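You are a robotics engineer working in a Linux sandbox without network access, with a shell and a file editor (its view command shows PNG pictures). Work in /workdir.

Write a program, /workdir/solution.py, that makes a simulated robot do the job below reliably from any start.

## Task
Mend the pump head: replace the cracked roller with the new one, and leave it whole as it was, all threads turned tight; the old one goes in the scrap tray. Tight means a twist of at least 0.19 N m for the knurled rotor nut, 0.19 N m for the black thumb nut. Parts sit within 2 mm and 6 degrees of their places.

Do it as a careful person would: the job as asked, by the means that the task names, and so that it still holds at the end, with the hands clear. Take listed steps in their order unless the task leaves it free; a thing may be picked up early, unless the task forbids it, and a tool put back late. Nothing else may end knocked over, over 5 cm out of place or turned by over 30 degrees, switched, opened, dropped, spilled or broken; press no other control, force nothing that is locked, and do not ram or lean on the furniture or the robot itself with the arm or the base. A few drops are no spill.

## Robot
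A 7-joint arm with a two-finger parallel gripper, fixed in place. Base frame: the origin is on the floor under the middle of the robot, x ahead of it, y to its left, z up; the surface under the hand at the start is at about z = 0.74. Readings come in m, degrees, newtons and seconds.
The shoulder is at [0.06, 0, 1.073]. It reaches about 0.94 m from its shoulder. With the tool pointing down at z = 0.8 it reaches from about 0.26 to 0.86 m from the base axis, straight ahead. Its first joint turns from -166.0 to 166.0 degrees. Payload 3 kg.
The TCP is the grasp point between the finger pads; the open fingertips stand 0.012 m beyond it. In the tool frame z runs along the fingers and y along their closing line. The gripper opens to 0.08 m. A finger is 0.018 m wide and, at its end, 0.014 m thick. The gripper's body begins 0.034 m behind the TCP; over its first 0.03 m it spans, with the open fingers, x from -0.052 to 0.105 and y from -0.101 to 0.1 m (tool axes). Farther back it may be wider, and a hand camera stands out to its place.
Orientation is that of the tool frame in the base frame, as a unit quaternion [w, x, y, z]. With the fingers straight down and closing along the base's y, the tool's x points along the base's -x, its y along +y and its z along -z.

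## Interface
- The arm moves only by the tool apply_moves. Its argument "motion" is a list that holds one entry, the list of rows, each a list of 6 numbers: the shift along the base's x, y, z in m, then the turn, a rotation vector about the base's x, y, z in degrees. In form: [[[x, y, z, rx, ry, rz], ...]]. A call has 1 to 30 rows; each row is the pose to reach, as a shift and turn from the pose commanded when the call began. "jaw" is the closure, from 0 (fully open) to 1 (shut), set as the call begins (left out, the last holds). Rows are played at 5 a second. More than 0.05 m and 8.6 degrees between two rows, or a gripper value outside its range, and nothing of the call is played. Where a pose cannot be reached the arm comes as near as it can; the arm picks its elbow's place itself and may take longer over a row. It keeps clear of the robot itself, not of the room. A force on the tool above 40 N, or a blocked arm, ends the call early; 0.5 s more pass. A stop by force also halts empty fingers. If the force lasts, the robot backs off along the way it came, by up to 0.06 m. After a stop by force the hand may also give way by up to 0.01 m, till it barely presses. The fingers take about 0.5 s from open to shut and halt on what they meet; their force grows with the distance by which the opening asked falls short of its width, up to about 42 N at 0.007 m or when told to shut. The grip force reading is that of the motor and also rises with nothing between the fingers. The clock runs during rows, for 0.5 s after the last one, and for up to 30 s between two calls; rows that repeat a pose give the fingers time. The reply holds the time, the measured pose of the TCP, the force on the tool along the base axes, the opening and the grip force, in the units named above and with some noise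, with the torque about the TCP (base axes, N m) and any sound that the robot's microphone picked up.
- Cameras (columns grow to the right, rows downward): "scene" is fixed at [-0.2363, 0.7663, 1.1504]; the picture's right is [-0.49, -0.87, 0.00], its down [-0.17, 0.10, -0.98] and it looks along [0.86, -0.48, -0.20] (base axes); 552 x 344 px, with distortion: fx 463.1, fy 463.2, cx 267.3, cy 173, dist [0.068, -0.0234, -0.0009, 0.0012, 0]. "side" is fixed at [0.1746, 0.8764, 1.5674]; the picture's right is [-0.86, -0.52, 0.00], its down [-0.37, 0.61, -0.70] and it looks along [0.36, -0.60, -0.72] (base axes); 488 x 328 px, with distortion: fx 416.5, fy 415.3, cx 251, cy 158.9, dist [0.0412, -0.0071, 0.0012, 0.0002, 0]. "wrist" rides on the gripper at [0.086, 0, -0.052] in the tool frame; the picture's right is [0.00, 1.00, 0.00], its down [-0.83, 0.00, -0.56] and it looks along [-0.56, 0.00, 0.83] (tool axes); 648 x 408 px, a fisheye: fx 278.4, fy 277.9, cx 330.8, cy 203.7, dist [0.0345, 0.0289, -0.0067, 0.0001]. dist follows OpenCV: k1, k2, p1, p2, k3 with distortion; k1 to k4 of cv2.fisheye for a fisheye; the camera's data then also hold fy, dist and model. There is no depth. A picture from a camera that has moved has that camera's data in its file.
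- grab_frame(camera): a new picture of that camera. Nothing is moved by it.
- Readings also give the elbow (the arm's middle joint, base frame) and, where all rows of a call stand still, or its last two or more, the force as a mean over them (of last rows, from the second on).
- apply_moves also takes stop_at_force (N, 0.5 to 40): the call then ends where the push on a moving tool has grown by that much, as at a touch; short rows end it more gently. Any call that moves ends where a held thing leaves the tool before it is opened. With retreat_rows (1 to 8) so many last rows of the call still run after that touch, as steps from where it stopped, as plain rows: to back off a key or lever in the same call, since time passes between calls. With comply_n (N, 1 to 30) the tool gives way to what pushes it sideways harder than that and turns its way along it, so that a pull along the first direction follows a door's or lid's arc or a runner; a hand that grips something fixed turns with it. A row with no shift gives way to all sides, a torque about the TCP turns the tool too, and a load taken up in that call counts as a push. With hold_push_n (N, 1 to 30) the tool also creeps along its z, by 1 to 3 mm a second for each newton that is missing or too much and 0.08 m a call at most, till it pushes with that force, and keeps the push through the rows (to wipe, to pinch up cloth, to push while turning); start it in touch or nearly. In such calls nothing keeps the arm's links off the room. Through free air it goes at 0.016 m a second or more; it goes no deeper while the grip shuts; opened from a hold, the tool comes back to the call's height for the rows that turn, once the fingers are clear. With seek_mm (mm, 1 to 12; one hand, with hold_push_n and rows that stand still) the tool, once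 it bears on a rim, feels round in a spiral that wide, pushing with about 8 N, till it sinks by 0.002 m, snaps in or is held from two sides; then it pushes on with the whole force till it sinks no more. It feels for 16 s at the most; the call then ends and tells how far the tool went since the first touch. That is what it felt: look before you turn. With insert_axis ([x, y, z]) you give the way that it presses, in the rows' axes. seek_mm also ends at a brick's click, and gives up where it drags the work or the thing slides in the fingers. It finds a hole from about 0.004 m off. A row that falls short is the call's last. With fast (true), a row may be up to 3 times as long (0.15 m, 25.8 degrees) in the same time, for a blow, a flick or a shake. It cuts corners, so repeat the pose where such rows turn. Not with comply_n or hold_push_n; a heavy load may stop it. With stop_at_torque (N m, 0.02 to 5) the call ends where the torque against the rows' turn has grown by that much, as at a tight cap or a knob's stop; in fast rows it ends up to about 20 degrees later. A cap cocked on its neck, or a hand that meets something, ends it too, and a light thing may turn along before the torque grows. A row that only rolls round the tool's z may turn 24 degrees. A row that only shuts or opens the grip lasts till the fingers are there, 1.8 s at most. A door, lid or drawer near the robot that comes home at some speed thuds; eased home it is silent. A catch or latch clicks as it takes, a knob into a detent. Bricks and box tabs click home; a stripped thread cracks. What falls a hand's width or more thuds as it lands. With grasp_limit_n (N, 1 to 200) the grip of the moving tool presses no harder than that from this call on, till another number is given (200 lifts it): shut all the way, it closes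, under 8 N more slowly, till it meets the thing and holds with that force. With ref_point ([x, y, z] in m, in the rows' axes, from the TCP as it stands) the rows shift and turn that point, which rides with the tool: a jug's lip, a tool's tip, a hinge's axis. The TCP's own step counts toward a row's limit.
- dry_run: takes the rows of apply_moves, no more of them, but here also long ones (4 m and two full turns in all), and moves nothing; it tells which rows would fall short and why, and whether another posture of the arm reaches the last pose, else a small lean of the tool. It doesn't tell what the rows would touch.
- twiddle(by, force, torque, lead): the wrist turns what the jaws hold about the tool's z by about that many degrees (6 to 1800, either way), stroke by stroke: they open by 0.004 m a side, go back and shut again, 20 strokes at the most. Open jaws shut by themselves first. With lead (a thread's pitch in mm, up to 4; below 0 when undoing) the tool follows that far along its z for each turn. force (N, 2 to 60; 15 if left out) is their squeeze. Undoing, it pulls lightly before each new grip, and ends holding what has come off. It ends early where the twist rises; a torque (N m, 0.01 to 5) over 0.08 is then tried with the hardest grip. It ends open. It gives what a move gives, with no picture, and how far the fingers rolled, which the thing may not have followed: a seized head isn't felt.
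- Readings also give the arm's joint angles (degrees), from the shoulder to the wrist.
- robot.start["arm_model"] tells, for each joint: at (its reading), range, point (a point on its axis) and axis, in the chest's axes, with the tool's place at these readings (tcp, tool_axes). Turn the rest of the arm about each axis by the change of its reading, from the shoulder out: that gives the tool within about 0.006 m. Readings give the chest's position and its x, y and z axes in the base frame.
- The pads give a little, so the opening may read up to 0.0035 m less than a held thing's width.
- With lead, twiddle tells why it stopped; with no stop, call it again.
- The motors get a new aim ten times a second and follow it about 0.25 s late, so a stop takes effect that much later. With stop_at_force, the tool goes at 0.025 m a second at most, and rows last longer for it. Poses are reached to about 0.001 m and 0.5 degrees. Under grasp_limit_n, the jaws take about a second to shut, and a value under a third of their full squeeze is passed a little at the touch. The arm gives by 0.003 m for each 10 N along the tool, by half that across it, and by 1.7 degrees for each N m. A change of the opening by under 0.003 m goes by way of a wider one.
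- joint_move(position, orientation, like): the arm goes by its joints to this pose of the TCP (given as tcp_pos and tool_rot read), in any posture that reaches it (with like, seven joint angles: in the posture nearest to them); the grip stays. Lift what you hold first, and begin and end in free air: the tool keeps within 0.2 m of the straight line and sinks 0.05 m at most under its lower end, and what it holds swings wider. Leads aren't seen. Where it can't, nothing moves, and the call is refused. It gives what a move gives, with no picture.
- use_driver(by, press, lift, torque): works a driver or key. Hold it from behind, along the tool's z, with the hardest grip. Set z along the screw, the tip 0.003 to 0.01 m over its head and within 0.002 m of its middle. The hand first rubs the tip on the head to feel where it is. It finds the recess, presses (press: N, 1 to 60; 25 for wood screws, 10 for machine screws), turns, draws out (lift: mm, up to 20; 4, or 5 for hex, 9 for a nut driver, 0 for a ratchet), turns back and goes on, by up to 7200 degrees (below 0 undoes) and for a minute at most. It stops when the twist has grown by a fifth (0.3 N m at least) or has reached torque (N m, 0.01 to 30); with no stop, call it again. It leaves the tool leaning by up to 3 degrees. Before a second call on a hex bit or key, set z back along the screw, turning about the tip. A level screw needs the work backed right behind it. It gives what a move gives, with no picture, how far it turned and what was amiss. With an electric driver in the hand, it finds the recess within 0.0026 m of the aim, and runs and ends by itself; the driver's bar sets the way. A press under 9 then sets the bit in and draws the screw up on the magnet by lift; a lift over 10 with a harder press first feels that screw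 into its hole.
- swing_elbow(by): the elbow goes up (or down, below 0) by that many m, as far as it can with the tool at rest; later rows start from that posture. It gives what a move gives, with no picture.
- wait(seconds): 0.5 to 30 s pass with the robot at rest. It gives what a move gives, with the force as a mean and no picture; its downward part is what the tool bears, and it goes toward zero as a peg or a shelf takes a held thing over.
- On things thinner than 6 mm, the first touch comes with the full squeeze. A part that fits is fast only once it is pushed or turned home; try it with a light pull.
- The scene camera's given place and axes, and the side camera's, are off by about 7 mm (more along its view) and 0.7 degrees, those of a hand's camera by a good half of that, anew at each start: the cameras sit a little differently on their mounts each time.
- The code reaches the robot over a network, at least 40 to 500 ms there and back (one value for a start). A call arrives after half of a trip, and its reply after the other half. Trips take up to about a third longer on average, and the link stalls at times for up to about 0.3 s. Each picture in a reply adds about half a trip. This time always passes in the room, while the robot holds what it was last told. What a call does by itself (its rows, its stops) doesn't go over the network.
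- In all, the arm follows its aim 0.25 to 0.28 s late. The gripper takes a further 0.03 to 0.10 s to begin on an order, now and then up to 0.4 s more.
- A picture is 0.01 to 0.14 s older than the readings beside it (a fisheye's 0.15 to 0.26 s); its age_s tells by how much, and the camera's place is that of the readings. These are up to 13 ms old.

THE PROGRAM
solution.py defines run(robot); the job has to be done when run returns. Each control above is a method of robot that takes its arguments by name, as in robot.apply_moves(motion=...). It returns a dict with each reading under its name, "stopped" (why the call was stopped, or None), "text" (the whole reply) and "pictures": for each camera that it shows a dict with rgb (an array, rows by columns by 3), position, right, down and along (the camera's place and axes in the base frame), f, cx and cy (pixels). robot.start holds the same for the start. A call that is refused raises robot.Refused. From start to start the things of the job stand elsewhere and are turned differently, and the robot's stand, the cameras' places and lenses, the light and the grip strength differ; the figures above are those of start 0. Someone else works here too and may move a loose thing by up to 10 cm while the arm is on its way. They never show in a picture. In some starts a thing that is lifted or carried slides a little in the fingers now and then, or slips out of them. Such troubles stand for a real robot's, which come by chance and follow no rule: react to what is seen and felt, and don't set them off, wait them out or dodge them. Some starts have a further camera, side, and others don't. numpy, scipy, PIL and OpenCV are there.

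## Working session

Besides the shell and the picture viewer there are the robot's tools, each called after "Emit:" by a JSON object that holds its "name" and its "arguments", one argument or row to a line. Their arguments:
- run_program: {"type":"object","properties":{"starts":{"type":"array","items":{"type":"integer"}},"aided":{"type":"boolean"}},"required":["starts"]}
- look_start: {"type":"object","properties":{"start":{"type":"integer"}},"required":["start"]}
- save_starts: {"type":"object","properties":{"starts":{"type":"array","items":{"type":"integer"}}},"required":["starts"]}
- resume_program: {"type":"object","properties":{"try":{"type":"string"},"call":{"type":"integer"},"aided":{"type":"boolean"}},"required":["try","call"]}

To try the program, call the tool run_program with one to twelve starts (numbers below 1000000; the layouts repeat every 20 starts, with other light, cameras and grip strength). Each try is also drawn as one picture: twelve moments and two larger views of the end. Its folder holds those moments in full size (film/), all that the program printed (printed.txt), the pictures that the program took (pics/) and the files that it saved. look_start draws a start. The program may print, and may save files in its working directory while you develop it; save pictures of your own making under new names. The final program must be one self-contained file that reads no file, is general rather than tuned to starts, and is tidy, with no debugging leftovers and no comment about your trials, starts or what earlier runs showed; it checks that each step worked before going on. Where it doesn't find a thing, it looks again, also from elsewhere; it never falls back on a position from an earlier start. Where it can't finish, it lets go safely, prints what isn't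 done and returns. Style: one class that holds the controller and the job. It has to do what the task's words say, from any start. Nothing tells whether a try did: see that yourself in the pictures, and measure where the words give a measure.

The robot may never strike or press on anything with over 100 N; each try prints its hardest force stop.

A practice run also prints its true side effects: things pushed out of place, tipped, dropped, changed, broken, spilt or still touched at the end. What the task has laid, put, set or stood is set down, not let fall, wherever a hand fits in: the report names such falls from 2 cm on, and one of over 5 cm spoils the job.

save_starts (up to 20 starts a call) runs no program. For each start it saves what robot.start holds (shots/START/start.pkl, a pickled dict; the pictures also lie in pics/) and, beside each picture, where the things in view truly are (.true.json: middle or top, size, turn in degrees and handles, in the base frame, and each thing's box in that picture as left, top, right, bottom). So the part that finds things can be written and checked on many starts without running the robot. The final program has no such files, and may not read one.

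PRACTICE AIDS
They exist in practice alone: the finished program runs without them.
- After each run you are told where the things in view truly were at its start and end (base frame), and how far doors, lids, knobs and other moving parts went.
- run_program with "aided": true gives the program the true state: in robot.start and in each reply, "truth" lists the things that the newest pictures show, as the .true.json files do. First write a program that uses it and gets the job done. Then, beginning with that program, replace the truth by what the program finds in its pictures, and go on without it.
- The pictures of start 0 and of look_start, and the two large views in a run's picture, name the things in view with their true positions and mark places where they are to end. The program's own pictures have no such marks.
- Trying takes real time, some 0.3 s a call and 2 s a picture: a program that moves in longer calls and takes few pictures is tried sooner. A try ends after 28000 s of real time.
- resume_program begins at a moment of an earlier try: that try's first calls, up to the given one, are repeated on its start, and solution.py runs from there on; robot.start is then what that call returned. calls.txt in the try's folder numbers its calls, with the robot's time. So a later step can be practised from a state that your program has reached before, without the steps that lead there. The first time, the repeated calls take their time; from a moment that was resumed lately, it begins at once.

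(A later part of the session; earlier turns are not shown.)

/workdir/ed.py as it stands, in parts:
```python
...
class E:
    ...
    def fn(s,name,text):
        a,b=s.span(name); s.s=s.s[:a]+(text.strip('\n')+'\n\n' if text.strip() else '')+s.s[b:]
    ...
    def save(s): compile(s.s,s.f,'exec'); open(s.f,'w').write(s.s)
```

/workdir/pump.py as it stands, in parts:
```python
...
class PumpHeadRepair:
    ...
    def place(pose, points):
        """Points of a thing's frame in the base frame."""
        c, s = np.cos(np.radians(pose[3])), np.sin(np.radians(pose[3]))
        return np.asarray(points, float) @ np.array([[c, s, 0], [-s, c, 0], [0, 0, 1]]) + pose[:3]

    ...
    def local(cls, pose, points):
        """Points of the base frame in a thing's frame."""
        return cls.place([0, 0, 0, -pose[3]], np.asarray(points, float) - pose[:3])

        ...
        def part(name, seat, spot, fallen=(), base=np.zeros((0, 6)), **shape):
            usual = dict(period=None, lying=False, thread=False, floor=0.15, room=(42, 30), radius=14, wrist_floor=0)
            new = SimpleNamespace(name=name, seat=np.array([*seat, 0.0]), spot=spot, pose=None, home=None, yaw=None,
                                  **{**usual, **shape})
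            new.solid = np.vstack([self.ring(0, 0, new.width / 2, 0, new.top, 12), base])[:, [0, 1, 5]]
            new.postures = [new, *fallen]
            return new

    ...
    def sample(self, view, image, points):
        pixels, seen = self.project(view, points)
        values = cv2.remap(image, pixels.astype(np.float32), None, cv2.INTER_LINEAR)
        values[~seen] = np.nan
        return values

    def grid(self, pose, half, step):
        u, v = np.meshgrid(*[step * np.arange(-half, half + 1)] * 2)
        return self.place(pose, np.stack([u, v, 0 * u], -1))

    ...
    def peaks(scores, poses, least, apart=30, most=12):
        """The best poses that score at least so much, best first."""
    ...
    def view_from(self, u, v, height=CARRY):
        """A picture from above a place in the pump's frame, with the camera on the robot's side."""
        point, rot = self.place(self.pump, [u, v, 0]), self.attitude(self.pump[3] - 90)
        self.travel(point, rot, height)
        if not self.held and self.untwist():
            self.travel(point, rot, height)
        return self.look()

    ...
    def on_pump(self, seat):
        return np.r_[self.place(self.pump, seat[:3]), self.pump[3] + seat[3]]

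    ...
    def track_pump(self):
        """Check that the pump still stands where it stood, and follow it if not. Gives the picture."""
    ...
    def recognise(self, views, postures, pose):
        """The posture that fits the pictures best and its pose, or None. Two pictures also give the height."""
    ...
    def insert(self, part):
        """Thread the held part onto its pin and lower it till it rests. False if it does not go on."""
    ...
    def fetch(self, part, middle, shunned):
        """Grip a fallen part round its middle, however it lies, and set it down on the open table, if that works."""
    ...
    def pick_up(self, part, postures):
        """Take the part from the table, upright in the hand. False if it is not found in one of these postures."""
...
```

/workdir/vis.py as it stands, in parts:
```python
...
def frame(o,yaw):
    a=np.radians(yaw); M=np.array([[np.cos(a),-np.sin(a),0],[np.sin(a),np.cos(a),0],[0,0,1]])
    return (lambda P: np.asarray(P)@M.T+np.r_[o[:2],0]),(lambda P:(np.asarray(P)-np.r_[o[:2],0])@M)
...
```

```bash
cd /workdir && sed -n 840,1260p pump.py
```

```text
        """Press lightly on the part at its seat: how far its top stands too high, or None if it is missing."""
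        self.track_pump()
        pose = self.on_pump(part.seat)
        touch = pose[2] + part.top + self.FINGERTIP
        self.travel(pose, self.attitude(self.seat_yaw(part)), opening=12 if part is self.plate else 10)
        clear = self.pump[2] + part.entry + part.top + self.FINGERTIP + 5
        self.go(np.r_[pose[:2], clear], step=10)
        self.align(pose)
        felt = self.lower(touch + 3, step=3, force=5) or self.lower(touch - 4, step=1.2, force=4)
        excess = self.tcp[2] - touch
        self.rise()
        return excess if felt else None

    def take_off(self, part, raised=0):
        """Grip the part at its seat, or so much above, undo it if it is a nut, and lift it off its pin."""
        self.track_pump()
        pose = self.on_pump(part.seat) + [0, 0, raised, 0]
        point = np.r_[pose[:2], max(pose[2] + part.grip, self.pump[2] + part.wrist_floor)]
        rot = self.attitude(self.seat_yaw(part))
        self.travel(point, rot, opening=part.width + 10)
        if not self.grasp(part, point, rot):
            return False
        foot = self.unscrew(part, raised) if part.thread else pose[2]
        if foot is None:
            self.release(part)
            return False
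        pose[2] = foot
        self.hold(part, pose)
        free = self.tcp[2] + self.pump[2] + part.entry - pose[2] + 5
        for force in (10, 15, 20):
            if not self.lower(free, step=3, force=force):
                return True
            self.align(self.tool_for(part, pose, self.split(self.rot)[0])[0])
        self.release(part)
        return False

    def regrip(self, part, turns_out, roll):
        """Open, roll the wrist back and follow a nut that stands so many turns above its seat.

        The hand returns to where the nut had drawn it, since a nut gripped off its middle drags the pump along.
        """
        height = max(part.seat[2] + np.clip(turns_out, 0, self.THREAD) + part.grip - 1, part.wrist_floor)
        point = np.r_[self.tcp[:2], self.pump[2] + height]
        self.held = None
        self.set_jaws(part.width + 12)
        self.go(point)
        self.turn_wrist(roll)
        self.align(point)

    def unscrew(self, part, turns):
        """Turn the gripped nut off stroke by stroke. Gives the height of its foot once it is free, else None."""
        for _ in range(14):
            turns += self.turn_wrist(self.ROLL_RANGE[0], opening=0)
            if not self.grips(part):
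                return None
            if turns > self.THREAD - 0.7:
                start = self.tcp[2]
                self.lower(start + 6, step=2, force=7)
                if self.tcp[2] > start + 2 and self.grips(part):
                    return self.on_pump(part.seat)[2] + min(turns, self.THREAD) + self.tcp[2] - start
            self.regrip(part, turns, self.ROLL_RANGE[1])
        return None

    def screw_on(self, part):
        """Run the gripped nut down its thread and tighten it. False if it never gets tight."""
        turns = 0
        for stroke in range(14):
            push = dict(hold_push_n=4) if stroke < 2 or (stroke % 3 == 2 and turns > self.THREAD) else {}
            turns += self.turn_wrist(self.ROLL_RANGE[1], 23.5 if turns < self.THREAD - 1.6 else 12, opening=0,
                                     stop_at_torque=0.15, **push)
            if not self.grips(part):
                return False
            if self.reply["stopped"] and self.tighten():
                return True
            self.regrip(part, self.THREAD - turns, self.ROLL_RANGE[0])
        return False

    def tighten(self):
        """Turn on in small steps till the two highest torques read reach the aim. False if they never do."""
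        torques = [0, 0]
        while np.mean(sorted(torques)[-2:]) < self.TIGHT:
            if self.roll > self.ROLL_RANGE[1] or len(torques) > 24:
                return False
            self.play([[0, 0, 0, 0, 0, -4]])
            torques.append(self.reply["moment"][2])
        return True

    def pinned(self):
        """Whether something keeps the held part from moving sideways, either way, once the push is eased."""
        self.go(self.aim + 2 * self.UP)
        here = self.aim
        stops = [self.go(here + self.rot.apply([0, 3 * side, 0]), step=1, stop_at_force=3) for side in (1, -1)]
        self.go(here)
        return all(stops)

    def bring_over_seat(self, part):
        """Carry the held part over its seat. Gives the TCP and attitude at which it will sit there."""
        pose, yaw = self.on_pump(part.seat), self.seat_yaw(part)
        if part.thread:
            yaw = self.homeward(pose) + 175
        elif part.period:
            yaw = self.nearest(pose[3] + part.twist, yaw, part.period)
        point, rot = self.tool_for(part, pose, yaw)
        self.carry(point, rot)
        return point, rot

    def insert(self, part):
        """Thread the held part onto its pin and lower it till it rests. False if it does not go on."""
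        point, rot = self.bring_over_seat(part)
        if not self.pump_unmoved():
            self.track_pump()
            point, rot = self.bring_over_seat(part)
        entry = point[2] + part.entry - part.seat[2]
        rest = point[2] + (self.THREAD + 2 if part.thread else 3)
        # The cover would tilt and jam if it felt for its two studs, so it is aimed anew instead.
        for shift in (0, 0.5, -0.5, 0) if part is self.cover else (0,):
            aim = point + rot.apply([shift, 0, 0])
            if not self.go(np.r_[aim[:2], entry + 3], step=3, stop_at_force=4):
                self.align(aim, 0.5, 7 if part is self.cover else 2)
                self.lower(point[2] - 4, step=1.5, force=4)
            if self.tcp[2] < entry - 4:
                break
        for attempt in range(4):
            on_pin = self.tcp[2] < entry - 5
            if self.tcp[2] < rest or not on_pin and part is self.cover:
                break
            if on_pin and (attempt % 2 == 0 or part is self.cover):
                rocking = np.array([0, 1, 2, 3, 1, -1, -3, -2, -1, 0]) * (part is self.plate and attempt > 0)
                self.play([[0, 0, 0, 0, 0, turn] for turn in rocking], hold_push_n=6)
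            else:
                self.play([[0] * 6] * 5, hold_push_n=8, seek_mm=3)
                if part.thread and self.tcp[2] > rest and self.pinned():
                    return True
        return self.tcp[2] < max(rest, entry - 5)

    def put_down(self, point):
        """Lower the held part till it touches, and let go if the TCP is then about at point."""
        touched = self.go(point + 9 * self.UP, step=4, stop_at_force=4) or self.lower(point[2] - 9, step=1.5, force=3)
        landed = touched and self.tcp[2] < point[2] + 10
        if landed:
            self.release(self.held)
        return landed

    def park(self, yaw=None):
        """Set the held part down on the bare table."""
        part = self.held
        if yaw is None:
            yaw = self.pump[3] - 90 + self.askew(part, part.twist)
        for _ in range(4):
            pose = np.r_[part.home[:3], yaw - part.twist]
            point, rot = self.tool_for(part, pose, yaw)
            self.carry(point, rot)
            if self.put_down(point):
                part.pose = pose
                return
            part.spot = (part.spot[0] + 70, part.spot[1])
            part.home = self.free_spot(part)
        raise RuntimeError(f"the {part.name} could not be set down")

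    def discard(self):
        """Stand the held part in the scrap tray."""
        part, shunned = self.held, []
        for _ in range(5):
            pose = self.tray + [0, 0, 4, 0]
            yaw, part.lean = self.stance(part, pose[:3] + part.grip * self.UP, self.pump[3] + np.arange(0, 360, 15),
                                         (0, -8, -15, 10), shunned)
            point, rot = self.tool_for(part, pose, yaw)
            self.carry(point, rot)
            if self.labels(self.look(), self.tray, 12):
                if self.put_down(point):
                    part.pose = pose
                    return
                shunned.append(yaw)
            self.find_tray()
        raise RuntimeError(f"the {part.name} could not be put in the scrap tray")

    def fetch(self, part, middle, shunned):
        """Grip a fallen part round its middle, however it lies, and set it down on the open table, if that works."""
        point, opening = middle + 5 * self.UP, np.hypot(part.width, part.top) + 6
        yaw, lean = self.stance(part, point, self.pump[3] + np.arange(0, 360, 15), (0, -15, 15, -30, 30, 45),
                                shunned, opening)
        shunned.append(yaw)
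        part.spot = self.OPEN_TABLE
        part.home = self.free_spot(part)
        self.travel(point, self.attitude(yaw, lean), opening=opening)
        if self.lower(point[2], step=3, force=3):
            self.go(self.aim + self.UP)
        if self.tcp[2] > middle[2] + self.FINGERTIP + part.top / 2 + 1:
            return False
        self.set_jaws(0)
        if self.gap < 5 or self.lower(self.tcp[2] + 15, step=3, force=8):
            self.set_jaws(opening)
            return False
        self.hold(part, np.r_[self.tcp - 20 * self.UP, 0], lean)
        # A lying part ends with its axis across the arm, where the hand leans most easily.
        self.park(self.homeward(part.home) + 90 * self.grips(part))
        return True

    def stand_up(self, part, posture, shunned):
        """Turn a fallen part by quarter turns: gripped leaning one way, it is set down leaning the other way."""
        foot = part.pose[:3]
        awkward = self.awkwardness(part, foot + 16.5 * self.UP, part.width + 10)
        cost, yaw = min((sum(awkward(yaw, lean) for lean in self.LEANS), yaw)
                        for yaw in part.pose[3] + np.arange(0, 360, posture.period or 15))
        if cost > 90 and (part.spot != self.OPEN_TABLE or np.hypot(*(part.pose - part.home)[:2]) > 30):
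            self.fetch(part, foot + 9 * self.UP, shunned + [part.pose[3] + 45, part.pose[3] - 45])
            return
        gripping = self.attitude(yaw, self.LEANS[0])
        self.travel(foot, gripping, opening=part.width + 10)
        for middle in posture.middles:
            if not self.grasp(part, self.place([*foot, yaw], [-min(middle, 8), 0, 16.5]), gripping):
                return
            pose = np.r_[foot + middle * self.UP, 0]
            self.hold(part, pose, self.LEANS[1])
            point, rot = self.tool_for(part, pose, yaw)
            self.go(self.aim + 14 * self.UP, step=7)
            self.go(np.r_[point[:2], self.aim[2]], rot)
            self.lower(foot[2] + 12, step=1.5, force=3)
            self.release(part)
            part.pose = np.r_[foot, yaw]

    def turn_over(self, part, posture):
        """Turn the plate back by an arm: it is set down on the other two, leaning so far that it tips upright."""
        tips = {yaw: self.place([*part.pose[:3], yaw], [32, 0, posture.grip])
                for yaw in part.pose[3] + np.arange(0, 360, 120)}
        _, yaw, lean = min((self.awkwardness(part, tip, posture.width + 10)(yaw, lean) + 90 * (lean == 0), yaw, lean)
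                           for yaw, tip in tips.items() for lean in (self.LEANS[1], 0))
        part.spot = self.OPEN_TABLE
        part.home = self.free_spot(part)
        self.travel(tips[yaw], self.attitude(yaw, lean), opening=posture.width + 10)
        if self.grasp(posture, tips[yaw], self.attitude(yaw, lean)):
            self.hold(part, part.pose, lean)
            yaw = self.homeward(part.home) - 90 * np.sign(self.local(self.pump, part.home[:3])[0])
            if lean:
                part.lean, part.offset = 80, self.attitude(0, 80).inv().apply(-49 * self.UP)
                self.travel(part.home, self.attitude(yaw, part.lean), self.CARRY + 40)
            self.park(yaw)

    def approach(self, part, postures, shunned):
        """Find the part on the table and hover close over it. Gives its posture, the tool's yaw and lean, or None."""
        for rough, far in self.sightings(part, postures):
            def detour(yaw):
                return abs(self.askew(part, yaw - rough[3])) > 7

            if np.hypot(*(rough - part.pose)[:2]) > 10:
                shunned.clear()
            yaws = self.pump[3] + np.arange(0, 360, 15)
            if part.period:
                rough[3] = self.nearest(rough[3], part.pose[3], part.period)
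                yaws -= self.askew(part, yaws[0] - rough[3])
            yaw, lean = self.stance(part, rough[:3] + part.grip * self.UP, yaws, (0, -8, -15, 10, 20, 30), shunned,
                                    detour=detour)
            if lean or detour(yaw) or part.home is None:
                part.home = self.free_spot(part)
            self.travel(rough, self.attitude(yaw, lean), opening=part.width + 10)
            self.go(rough[:3] + (part.grip + 55) * self.UP, step=4.5, stop_at_force=4)
            near = self.look()
            found = self.recognise([far, near], postures, rough)
            if not found or not 2.5 < found[1][2] - self.pump[2] < 8:
                # Unless the part is clearly raised, the table's height is better known than two pictures tell it.
                found = self.recognise([near], postures, rough)
            if found:
                posture, part.pose = found
                return posture, yaw + (part.pose[3] - rough[3] if part.period else 0), lean
        return None

    def pick_up(self, part, postures):
        """Take the part from the table, upright in the hand. False if it is not found in one of these postures."""
        shunned = []
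        for _ in range(12):
            found = self.approach(part, postures, shunned)
            if not found:
                return False
            posture, yaw, lean = found
            if posture is not part and part is self.plate:
                self.turn_over(part, posture)
            elif posture is not part:
                self.stand_up(part, posture, shunned)
            elif self.grasp(part, part.pose[:3] + (part.grip + abs(lean) / 10) * self.UP, self.attitude(yaw, lean)):
                self.hold(part, part.pose, lean)
                if not lean and abs(self.askew(part, part.twist)) < 7:
                    return True
                self.park()
            else:
                shunned.append(yaw)
        raise RuntimeError(f"the {part.name} could not be picked up")

    def retrieve(self, part):
        """Pick up a part that has fallen, on the pump or on the table."""
        if part.pose is None:
            part.pose = self.on_pump(part.seat)
        shunned = []
        for _ in range(5):
            middle = None if part is self.cover else self.find_on_pump(part)
            if middle is None or self.fetch(part, middle, shunned):
                break
        if not self.pick_up(part, part.postures):
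            raise RuntimeError(f"the {part.name} is lost or lies where the fingers cannot get at it")

    # ---------------------------------------------------------------- the job

    def remove(self, part):
        """Take a part off the pump. The cracked roller goes in the scrap tray, the others on the table."""
        if part is not self.old_roller:
            part.home = self.free_spot(part)
        self.before, raised = self.photograph(), 0
        for _ in range(8):
            try:
                if raised is None:
                    self.retrieve(part)
                if self.held or self.take_off(part, raised):
                    return self.discard() if part is self.old_roller else self.park()
            except InterruptedError as slip:
                print(slip)
            raised = self.feel(part)
        raise RuntimeError(f"the {part.name} could not be taken off")

    def install(self, part):
        """Put a part from the table on its seat, tight if it is a nut, and check its height there."""
        self.before, raised, missing = self.photograph(), None, False
        for _ in range(8):
            try:
                if raised is not None and self.take_off(part, raised):
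                    self.park()
                if missing or not self.pick_up(part, [part]):
                    self.retrieve(part)
                if not self.insert(part):
                    self.park()
                    raised, missing = None, False
                    continue
                fast = not part.thread or self.screw_on(part)
                self.release(part)
            except InterruptedError as slip:
                print(slip)
                fast = not part.thread
            raised = self.feel(part)
            missing = raised is None
            if fast and not missing and -1.5 < raised < 1.9:
                part.pose = None
                return
        raise RuntimeError(f"the {part.name} could not be put in its place")

    def survey(self):
        """Find the pump and what stands round it."""
        self.find_pump()
        self.find_leaflet()
        self.first_views = list(self.wide_views())
        self.find_tray()
        self.new_roller.pose, _ = next(self.sightings(self.new_roller, [self.new_roller]), (None, None))
        if self.new_roller.pose is None:
            raise RuntimeError("the new roller was not found")

    def withdraw(self):
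        """Set down whatever is still in the hand and lift the hand clear."""
        try:
            if self.held:
                self.park()
            self.rise()
            self.go(np.r_[self.aim[:2], max(self.aim[2], self.TABLE + self.HIGH)])
        except (RuntimeError, InterruptedError, self.robot.Refused) as trouble:
            print("While withdrawing:", trouble)

    def run(self):
        outer = [*self.thumb_nuts, *self.spacers, self.cover, self.rotor_nut]
        steps = [("find the pump, the scrap tray and the new roller", self.survey)]
        steps += [(f"take off the {part.name}", self.remove, part) for part in outer]
        steps += [("find the rotor's angle", self.find_rotor_angle),
                  ("take off the rotor plate", self.remove, self.plate),
                  ("find the cracked roller", self.find_cracked_roller),
                  ("put the cracked roller in the scrap tray", self.remove, self.old_roller)]
        steps += [(f"fit the {part.name}", self.install, part) for part in (self.new_roller, self.plate, *outer[::-1])]
        try:
            while steps:
                _, action, *arguments = steps[0]
                action(*arguments)
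                del steps[0]
            print("The pump head is mended.")
        except (RuntimeError, InterruptedError, self.robot.Refused) as trouble:
            print(f"Stopped: {trouble}. Not done: " + "; ".join(step[0] for step in steps) + ".")
        self.withdraw()


def run(robot):
    PumpHeadRepair(robot).run()
```

```bash
cd /workdir && cat tmp/e13.py; echo ------; cat tmp/e14.py; echo ------; cat dev.py; echo -----; cat ed.py mkdev.sh mkt.sh rec.sh off.py; ls runs | tail -30
```

```text
import sys; sys.path.insert(0,'/workdir')
import off,cv2,numpy as np,re
from scipy import ndimage
j=off.job('025_start124')
pics=[(int(l.split()[0]),int(l.split()[-1])) for l in j.log if '. picture' in l]
print([p for p in pics if 50<p[0]<125])
def change(pair, points):
    old, new = (j.sample(view, cv2.GaussianBlur(view["log"], (0, 0), 0.8), j.place(view["pump"], points)) for view in pair)
    new -= np.nanmedian(new - old, axis=(0, 1))
    low, high = ndimage.minimum_filter(old, (3, 3, 1)), ndimage.maximum_filter(old, (3, 3, 1))
    return np.clip(np.nan_to_num(np.maximum(new - high, low - new).max(2)) / 0.2 - 0.3, 0, 1)
n=int(sys.argv[1])
pairs=[(off.view(j,n),off.view(j,23)),(off.view(j,n+1),off.view(j,24))]
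g=j.grid([0,0,9,0],140,1.5)
c=[change(p,g) for p in pairs]; s=ndimage.gaussian_filter(c[0]*c[1],25.6/4)
k=np.unravel_index(s.argmax(),s.shape); print(g[k],s.max())
cv2.imwrite('tmp/a.png',cv2.resize((255*np.hstack([*c,s*2]).clip(0,1)[::-1]).astype(np.uint8),None,fx=1.5,fy=1.5))
------
import sys; sys.path.insert(0,'/workdir')
import off,cv2,numpy as np,re,glob
for f in sorted(glob.glob('/workdir/runs/02[0-5]*/log.txt')):
    run=f.split('/')[-2]; L=open(f).read().split('\n')
    if not any('T find_on_pump' in l for l in L) or run.startswith('024'): continue
    j=off.job(run); last=None
    for i,l in enumerate(L):
        m=re.search(r'T find_on_pump (.*?) +(\[.*?\]) err (\[.*?\]) tilt (\S+)',l)
        if not m: continue
        at=off.num(m[2]); err=off.num(m[3])
        j.pump=off.num([x for x in L[:i] if re.search(r' pump \[',x)][-1].split('pump')[1])[:4]
        true=j.place(j.pump,at)-err
        if last is not None and np.linalg.norm(true-last)<2: continue
        last=true
        ns=[int(x.split()[-1]) for x in L[:i] if '. picture' in x][-2:]
        part=[p for p in j.parts if p.name==m[1]][0]
        views=[off.view(j,n) for n in ns]
        r=j.recognise(views,part.postures,np.r_[j.place(j.pump,at)-[0,0,part.top/2],0])
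        nxt=[x for x in L[i:] if '< fetch' in x][0].split('=')[1].split()[0]
        print(run,m[1],'true',j.local(j.pump,true),'tilt',m[4],'err',err,'refined',None if r is None else (part.postures.index(r[0]),r[1][:3]+[0,0,part.top/2]-true),nxt)
------
"""Development wrapper: logs what the program does to log.txt."""
import numpy as np, time, traceback, functools, inspect
np.set_printoptions(precision=1,suppress=True,linewidth=200)
NAMES={'thumb nut':'black thumb nut','spacer':'nylon spacer','cover':'pump cover','rotor nut':'knurled rotor nut','rotor plate':'rotor plate','new roller':'roller','cracked roller':'cracked roller'}
def short(v):
    if isinstance(v,list) and v and hasattr(v[0],"lying"): return f"{len(v)} postures"
    if hasattr(v,'name') and hasattr(v,'seat'): return v.name
    if hasattr(v,'lying'): return 'lying' if v.lying else 'inverted'
    if isinstance(v,dict): return 'view'
    if isinstance(v,(tuple,list)): return '('+', '.join(short(x) for x in v[:4])+')'
    if isinstance(v,np.ndarray): return str(v) if v.size<8 else 'arr'
    if isinstance(v,(float,np.floating)): return f'{v:.2f}'
    if hasattr(v,'as_quat'): return 'rot'
    return str(v)[:80]
class Proxy:
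    def __init__(s,rb): s.rb=rb; s.start=rb.start; s.Refused=rb.Refused; s.n=0; s.job=None; s.f=open('log.txt','w',buffering=1); s.t=0; s.depth=0; s.truth=rb.start.get('truth'); s.pic=0
    def log(s,*a): print(f'{s.n:4d} {s.t:6.1f}',' '*s.depth,*a,file=s.f)
    def __getattr__(s,name):
        def call(**kw):
            r=getattr(s.rb,name)(**kw); s.n+=1; s.t=r.get('time_s',s.t); j=s.job
            if r.get('truth'): s.truth=r['truth']
            if name=='grab_frame':
                s.pic+=1; s.log('. picture',s.pic)
                if r.get('truth') and j.held:
                    p=j.held; c=[t for t in r['truth'] if t['name']==NAMES[p.name]]
                    if c:
                        t=min(c,key=lambda t:np.linalg.norm(1000*np.array(t['centre'])-j.tcp))
                        foot=np.r_[1000*np.array(t['centre'][:2]),1000*t['foot_top_z'][0]]
                        s.log('T inhand',p.name,'true',j.rot.inv().apply(foot-j.tcp),'believed',p.offset,'tilt',t['tilt'],'twist',f"{j.nearest(j.split(j.rot)[0]-t['yaw']-p.twist,0,p.period or 360):.1f}")
                return r
            p=1000*np.array(r['tcp_pos']); loc=j.local(j.pump,p) if j is not None and j.pump is not None else p
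            st=(r['stopped'] or '').replace('stopped in row','r').replace('the force on the tool changed by as much as was asked','TOUCH').replace("; the commanded pose now lies on the row's line, as far along as the tool got",'')
            o={k:round(v,2) for k,v in kw.items() if k!='motion' and not isinstance(v,list)}
            snd=[l for l in r['text'].split('\n') if l.lower().startswith(('sound','heard'))]
            s.log('.',name[:5],len(kw['motion'][0]) if 'motion' in kw else '',o or '',loc,f"j7={r['joint angles'][6]:.0f} F={np.array(r.get('mean force',r['ft_force']))} Mz={r['moment'][2]} w={r['grip_width']*1000:.1f}",st[:260],snd or '',np.round(r['joint angles']).astype(int) if name!='apply_moves' else '')
            return r
        return call
TRACE='turn_over pump_unmoved fetch stand_up retrieve find_on_pump recognise survey find_pump calibrate track_pump find_leaflet labels find_tray find_rotor_angle find_cracked_roller free_spot stance fit candidates grasp feel take_off unscrew screw_on tighten twist pinned insert carry put_down park discard approach pick_up remove install withdraw'.split()
def wrap(cls,extra=()):
    class Dev(cls): pass
    for name in TRACE+list(extra):
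        if not hasattr(cls,name): continue
        def make(name):
            def f(self,*a,**k):
                px=self.robot; quiet=name in('fit','stance','candidates','labels','recognise')
                if name=='fit': return cls.fit(self,*a,**k)
                if not quiet: px.log('>',name,*[short(x) for x in a])
                px.depth+=1; t=time.process_time()
                try: r=getattr(cls,name)(self,*a,**k)
                except BaseException as e:
                    px.depth-=1; px.log('!',name,repr(e)); raise
                px.depth-=1; px.log('<',name,*[x.name for x in a if hasattr(x,'seat')],'=',short(r),f'cpu {time.process_time()-t:.1f}')
                if name in('calibrate','track_pump'): px.log('pump',self.pump,'mount',self.mount) if name=='calibrate' else px.log('pump',self.pump)
                if name=='find_leaflet': px.log('leaflet',self.leaflet,None if self.leaflet is None else self.local(self.pump,self.leaflet[:3]))
                if name=='find_tray': px.log('tray',self.tray,self.local(self.pump,self.tray[:3]))
                if name=='find_rotor_angle': px.log('rotor',self.plate.seat)
                if name=='find_cracked_roller': px.log('cracked',self.old_roller.seat)
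                if name in('approach','find_on_pump') and px.truth and r is not None:
                    c=[t for t in px.truth if t['name']==NAMES[a[0].name]]; at=a[0].pose if name=='approach' else r
                    if c:
                        t=min(c,key=lambda t:np.linalg.norm(1000*np.array(t['centre'])-at[:3]))
                        px.log('T',name,a[0].name,short(r[0]) if name=='approach' else '',self.local(self.pump,at[:3]),'err',at[:3]-np.r_[1000*np.array(t['centre'][:2]),1000*(t['foot_top_z'][0] if name=='approach' else t['centre'][2])],'tilt',t['tilt'])
                return r
            return f
        setattr(Dev,name,make(name))
    return Dev
def start(cls,robot,extra=()):
    px=Proxy(robot); job=wrap(cls,extra)(px); px.job=job; return job
def faulty(cls,rng,chance):
    """Lets parts fall on purpose, at a random place of a carry."""
    class Faulty(cls):
        armed=None; done=()
        def carry(self,point,rot):
            key=(id(self.held),self.held.home is not None and np.linalg.norm(self.local(self.pump,point)[:2])<100)
            if key not in self.done and not self.held.lean:
                self.done+=(key,)
                if rng.random()<chance.get(self.held.name,0): self.armed=rng.uniform(0.03,1.05)
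            return cls.carry(self,point,rot)
        def go(self,path,rot=None,**k):
            if self.armed is None or np.ndim(path)<2: return cls.go(self,path,rot,**k)
            n=max(int(self.armed*len(path)),1); self.armed=None
            cls.go(self,path[:n],rot,**k)
            part,self.held=self.held,None
            self.play([[0,0,0,*rng.normal(0,3,2).clip(-5,5),0]])
            self.robot.log('X DROP',part.name,self.local(self.pump,self.tcp))
            self.play([[0]*6]*6,part.width+14); self.held=part; self.set_jaws(0)
    return Faulty
def run(cls,robot,extra=(),chance=None,seed=0):
    if chance: cls=faulty(cls,np.random.default_rng([seed,int(np.asarray(robot.start['pictures']['wrist']['rgb']).astype(np.int64).sum())]),chance)
    job=start(cls,robot,extra)
    try: job.run()
    except Exception: traceback.print_exc(); job.robot.log(traceback.format_exc())
def resume(cls,robot,run,upto,extra=()):
    """A job with what the logged run knew at call upto."""
    import re,pickle
    num=lambda s:np.array([float(x) for x in re.findall(r'-?\d+\.?\d*',s)])
    st=pickle.load(open('/workdir/shots/%d/start.pkl'%(int(run.split('start')[1])%20),'rb'))
    for k in('arm_model','chest position'): robot.start.setdefault(k,st[k])
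    j=start(cls,robot,extra); seen={}
    for l in open(f'/workdir/runs/{run}/log.txt'):
        if not l.split() or not l.split()[0].isdigit() or int(l.split()[0])>upto: continue
        if ' mount ' in l: v=num(l.split('pump')[1]); j.pump=v[:4]; j.mount=v[4:]
        elif re.search(r' pump \[',l): j.pump=num(l.split('pump')[1])
        elif re.search(r' leaflet \[',l): j.leaflet=num(l.split('leaflet')[1])[:4]
        elif re.search(r' tray \[',l): j.tray=num(l.split('tray')[1])[:4]
        elif re.search(r' rotor \[',l): j.plate.seat=num(l.split('rotor')[1])
        elif re.search(r' cracked \[',l): j.old_roller.seat=num(l.split('cracked')[1]); j.new_roller.seat=j.old_roller.seat.copy()
        m=re.search(r'< free_spot (.*) = (\[.*\])',l)
        if m:
            p=next(p for p in j.parts if p.name==m[1] and id(p) not in seen) if any(p.name==m[1] and id(p) not in seen for p in j.parts) else None
            if p: seen[id(p)]=1; p.home=num(m[2]); p.pose=p.home.copy()
    return j
-----
import re
class E:
    def __init__(s,f='/workdir/pump.py'): s.f=f; s.s=open(f).read()
    def rep(s,a,b,n=1):
        assert s.s.count(a)==n,(s.s.count(a),a); s.s=s.s.replace(a,b)
    def span(s,name):
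        m=re.search(r'^(    @\w+\n)?    def '+name+r'\(',s.s,re.M); assert m,name
        e=re.compile(r'^(    @\w+\n    def |    def |    # ---|def )',re.M).search(s.s,m.end()); return m.start(),e.start()
    def fn(s,name,text):
        a,b=s.span(name); s.s=s.s[:a]+(text.strip('\n')+'\n\n' if text.strip() else '')+s.s[b:]
    def after(s,name,text):
        a,b=s.span(name); s.s=s.s[:b]+text.strip('\n')+'\n\n'+s.s[b:]
    def save(s): compile(s.s,s.f,'exec'); open(s.f,'w').write(s.s)
#!/bin/bash
# solution.py = the program + the logging wrapper; $1: extra arguments of dev.run
cd /workdir
python3 - "$1" <<'PY'
import sys
s=open('pump.py').read()
i=s.index('def run(robot):')
open('solution.py','w').write(s[:i]+'def run(robot):\n    import sys; sys.path.insert(0,"/workdir"); import dev\n    dev.run(PumpHeadRepair,robot,%s)\n'%sys.argv[1])
PY
#!/bin/bash
# solution.py = the program + a test body from stdin (job j)
cd /workdir
python3 - "$1" "$2" "$(cat)" <<'PY'
import sys,textwrap
s=open('pump.py').read()
i=s.index('def run(robot):')
open('solution.py','w').write(s[:i]+'def run(robot):\n    import sys,traceback; sys.path.insert(0,"/workdir"); import dev\n    j=dev.resume(PumpHeadRepair,robot,"%s",%s)\n    try:\n%s\n    except Exception: traceback.print_exc()\n'%(sys.argv[1],sys.argv[2],textwrap.indent(sys.argv[3],' '*8)))
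PY
#!/bin/bash
# the story of each fall
for r in "$@"; do echo "== $r"; awk '/X DROP|left the tool/{on=1} on&&/X DROP|left the tool| T (approach|find_on_pump)|< (feel|fetch|stand_up|find_on_pump|grasp)|  ! (remove|install)|< (remove|install)/{print} /< (remove|install)/{on=0}' $r/log.txt | sed -E 's/ cpu [0-9.]+//; s/^ *([0-9]+) +[0-9.]+ +/\1 /; s/ +/ /g' | grep -vE '< (grasp .* True|find_on_pump .* \[)' | cut -c1-130; done
"""Offline harness: a job object with the calibration of a logged run, and its pictures."""
import re,glob,json,pickle,cv2,importlib,numpy as np,pump
np.set_printoptions(precision=1,suppress=True,linewidth=200)
def num(s): return np.array([float(x) for x in re.findall(r'-?\d+\.?\d*',s)])
def job(run):
    st=pickle.load(open('/workdir/shots/%d/start.pkl'%(int(run.split('start')[1])%20),'rb'))
    class R: start=st; Refused=Exception
    j=pump.PumpHeadRepair(R); j.log=open(f'/workdir/runs/{run}/log.txt').read().split('\n'); j.files=sorted(glob.glob(f'/workdir/runs/{run}/pics/*wrist.png'),key=lambda f:int(f.split('/')[-1].split('_')[0]))
    v=num([l for l in j.log if ' mount ' in l][0].split('pump')[1]); j.pump=v[:4]; j.mount=v[4:]; return j
def view(j,n,gap=None):
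    f=j.files[n]; d=json.load(open(f[:-4]+'.json')); d['rgb']=cv2.imread(f)[:,:,::-1].copy()
    i=[k for k,l in enumerate(j.log) if l.endswith(f'. picture {n}')][0]
    j.gap=gap or float(re.search(r'w=(\S+)',[l for l in j.log[:i] if ' w=' in l][-1])[1]); return j.prepare('wrist',d)
022_start12
022_start15
022_start6
023_start100
023_start101
023_start102
023_start103
023_start104
023_start105
023_start106
023_start107
023_start108
023_start109
023_start110
023_start117
024_start108
025_start111
025_start112
025_start113
025_start114
025_start115
025_start116
025_start118
025_start119
025_start120
025_start123
025_start124
025_start129
026_start129
027_start129
```

```bash
cd /workdir && python3 tmp/e14.py 2>&1 | cut -c1-200
```

```text
025_start112 spacer true [-53.2 -23.6 157.4] tilt 0 err [ 0.2  1.3 -2.4] refined (0, array([ 0.8, -0.2,  0.3])) True
025_start112 new roller true [  2.2 -61.2  83.4] tilt 90 err [ 12.  -12.4   8.6] refined None False
025_start112 new roller true [-23.  -13.2  91.4] tilt 0 err [-26.7 -43.5   3.6] refined (1, array([-30.5, -37.1,  -2.8])) False
025_start113 thumb nut true [ 57.5 -73.5  78.2] tilt 0 err [ 6.   0.4 -1.2] refined (0, array([0.2, 0.6, 1. ])) False
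025_start115 cracked roller true [-10.1 -37.9  88. ] tilt 114 err [  0.   -1.6 -11. ] refined (1, array([-0.3,  0.3,  0.4])) True
025_start120 spacer true [-30.7 -49.  157. ] tilt 0 err [ 0.1  1.3 -2. ] refined (0, array([0.5, 0.2, 1. ])) True
025_start120 rotor nut true [ 11. -71.  78.] tilt 0 err [ 4.2  0.7 -1. ] refined (0, array([0.2, 0.6, 1.4])) False
025_start123 new roller true [ 70.  -70.8  86.1] tilt 0 err [ 1.6 -5.5 -0.1] refined (0, array([ 1.2, -0.3, -0.4])) True
Traceback (most recent call last):
  File "/workdir/tmp/e14.py", line 19, in <module>
    nxt=[x for x in L[i:] if '< fetch' in x][0].split('=')[1].split()[0]
        ~~~~~~~~~~~~~~~~~~~~~~~~~~~~~~~~~~~~^^^
IndexError: list index out of range
```

```bash
cd /workdir && cp pump.py old/pump_v5.py && cat > tmp/p7.py <<'EOF'
import sys; sys.path.insert(0,'/workdir')
from ed import E
e=E()
e.fn('photograph','''
    def photograph(self):
        """Three pictures of the pump, always from the same places."""
        return [self.track_pump(), self.view_from(95, 0, 240), self.view_from(-95, 0, 240)]

    def change(self, pair, points):
        """How much two pictures from the same place differ, from 0 to 1, at a grid of points in the pump's frame."""
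        old, new = (self.sample(view, cv2.GaussianBlur(view["log"], (0, 0), 0.8), self.place(view["pump"], points))
                    for view in pair)
        new -= np.nanmedian(new - old, axis=(0, 1))
        low, high = ndimage.minimum_filter(old, (3, 3, 1)), ndimage.maximum_filter(old, (3, 3, 1))
        return np.clip(np.nan_to_num(np.maximum(new - high, low - new).max(2)) / 0.2 - 0.3, 0, 1)
''')
e.fn('find_on_pump','''
    def find_on_pump(self, part):
        """The middle of a part that has fallen on the pump: where two pictures differ from those before. Or None."""
        views, half = self.photograph(), part.top / 2 * self.UP
        pairs = list(zip(self.before, views))[:2]
        points = np.array([self.grid([0, 0, height, 0], 66, 1.5) for height in range(77, 172, 3)])
        scores = np.array([np.prod([self.change(pair, layer) for pair in pairs], axis=0) for layer in points])
        scores = ndimage.gaussian_filter(scores, (1, part.width / 4, part.width / 4))
        seat = part.seat[:3] + half
        ray = self.local(self.pump, np.mean([new["eye"] for _, new in pairs], axis=0)) - seat
        emptied = np.linalg.norm(np.cross(points - seat, ray), axis=-1) < (part.width / 2 + 2) * np.linalg.norm(ray)
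        resting = (abs(points) < (92, 77, 124)).all(-1)
        if part.seat[2] > self.cover.seat[2]:
            resting = np.where((abs(points[..., :2]) < (86, 56)).all(-1), points[..., 2] > 153, resting)
        tops = (scores == ndimage.maximum_filter(scores, 5)) & (scores > 0.18) & resting & ~emptied
        if not tops.any():
            return None
        rough = self.place(self.pump, points[tops][scores[tops].argmax()])
        found = self.recognise(views[:2], part.postures, np.r_[rough - half, 0])
        return found[1][:3] + half if found and np.linalg.norm(found[1][:3] + half - rough) < 13 else rough

    def find_by_pump(self, part):
        """The middle of a part that lies in the pump's shadow: where a picture differs from that before. Or None."""
        points, scores = self.grid([0, 0, 9, 0], 90, 1.5), 0
        for pair in zip(self.before, self.photograph()):
            eye = self.local(self.pump, pair[1]["eye"])
            in_sight = ((abs(points) > (91, 76, 9)) & (np.sign(points) * eye > (89, 74, 0))).any(-1)
            scores = np.maximum(scores, self.change(pair, points) * in_sight)
        return next(iter(self.peaks(ndimage.gaussian_filter(scores, part.width / 4), self.place(self.pump, points),
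                                    0.35)), None)
''')
e.fn('retrieve','''
    def retrieve(self, part):
        """Pick up a part that has fallen, on the pump or on the table."""
        if part.pose is None:
            part.pose = self.on_pump(part.seat)
        for find in (self.find_on_pump, self.find_by_pump):
            shunned = []
            for _ in range(5):
                middle = None if part is self.cover else find(part)
                if middle is None or self.fetch(part, middle, shunned):
                    break
            if self.pick_up(part, part.postures):
                return
        raise RuntimeError(f"the {part.name} is lost or lies where the fingers cannot get at it")
''')
e.save()
EOF
python3 tmp/p7.py && sed -i "s/TRACE='turn_over /TRACE='untwist find_by_pump turn_over /; s/in('approach','find_on_pump')/in('approach','find_on_pump','find_by_pump')/" dev.py && sed -i "s/quiet=name in('fit','stance'/quiet=name in('untwist','fit','stance'/" dev.py && sed -i "s/px.depth-=1; px.log('<',name,/px.depth-=1\n                if name!='untwist' or r: px.log('<',name,/" dev.py && python3 -c "import dev" && ./mkdev.sh "" && tail -4 solution.py; cat lg.sh mv.sh
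```

```text
def run(robot):
    import sys; sys.path.insert(0,"/workdir"); import dev
    dev.run(PumpHeadRepair,robot,)
#!/bin/bash
# condensed log: top-level steps
grep -E '^ *[0-9]+ +[0-9.]+ {1,3}[<!] |leaflets \[|T approach|T inhand' $1/log.txt | grep -vE '< (fit|candidates|stance|free_spot|park|find_leaflets|find_tray)' | sed -E 's/ cpu [0-9.]+//' | cut -c1-150
#!/bin/bash
# where the pump moved, and calls with large side forces
for r in "$@"; do echo "== $r"; python3 - $r <<'P'
import re,sys,numpy as np
last=None; step=''
for l in open(sys.argv[1]+'/log.txt'):
    m=re.search(r'> ((remove|install) .*)',l)
    if m: step=m[1]
    m=re.search(r' pump \[([^\]]*)\]',l)
    if m:
        p=np.array([float(x) for x in m[1].split()])
        if last is not None and (np.hypot(*(p-last)[:2])>1.4 or abs(p[3]-last[3])>1): print(l.split()[0],'MOVED',(p-last).round(1),step)
        last=p
    m=re.search(r'F=\[([^\]]*)\]',l)
    if m and np.linalg.norm([float(x) for x in m[1].split()][:2])>7: print(step,re.sub(' +',' ',l)[:150].rstrip())
P
done
```

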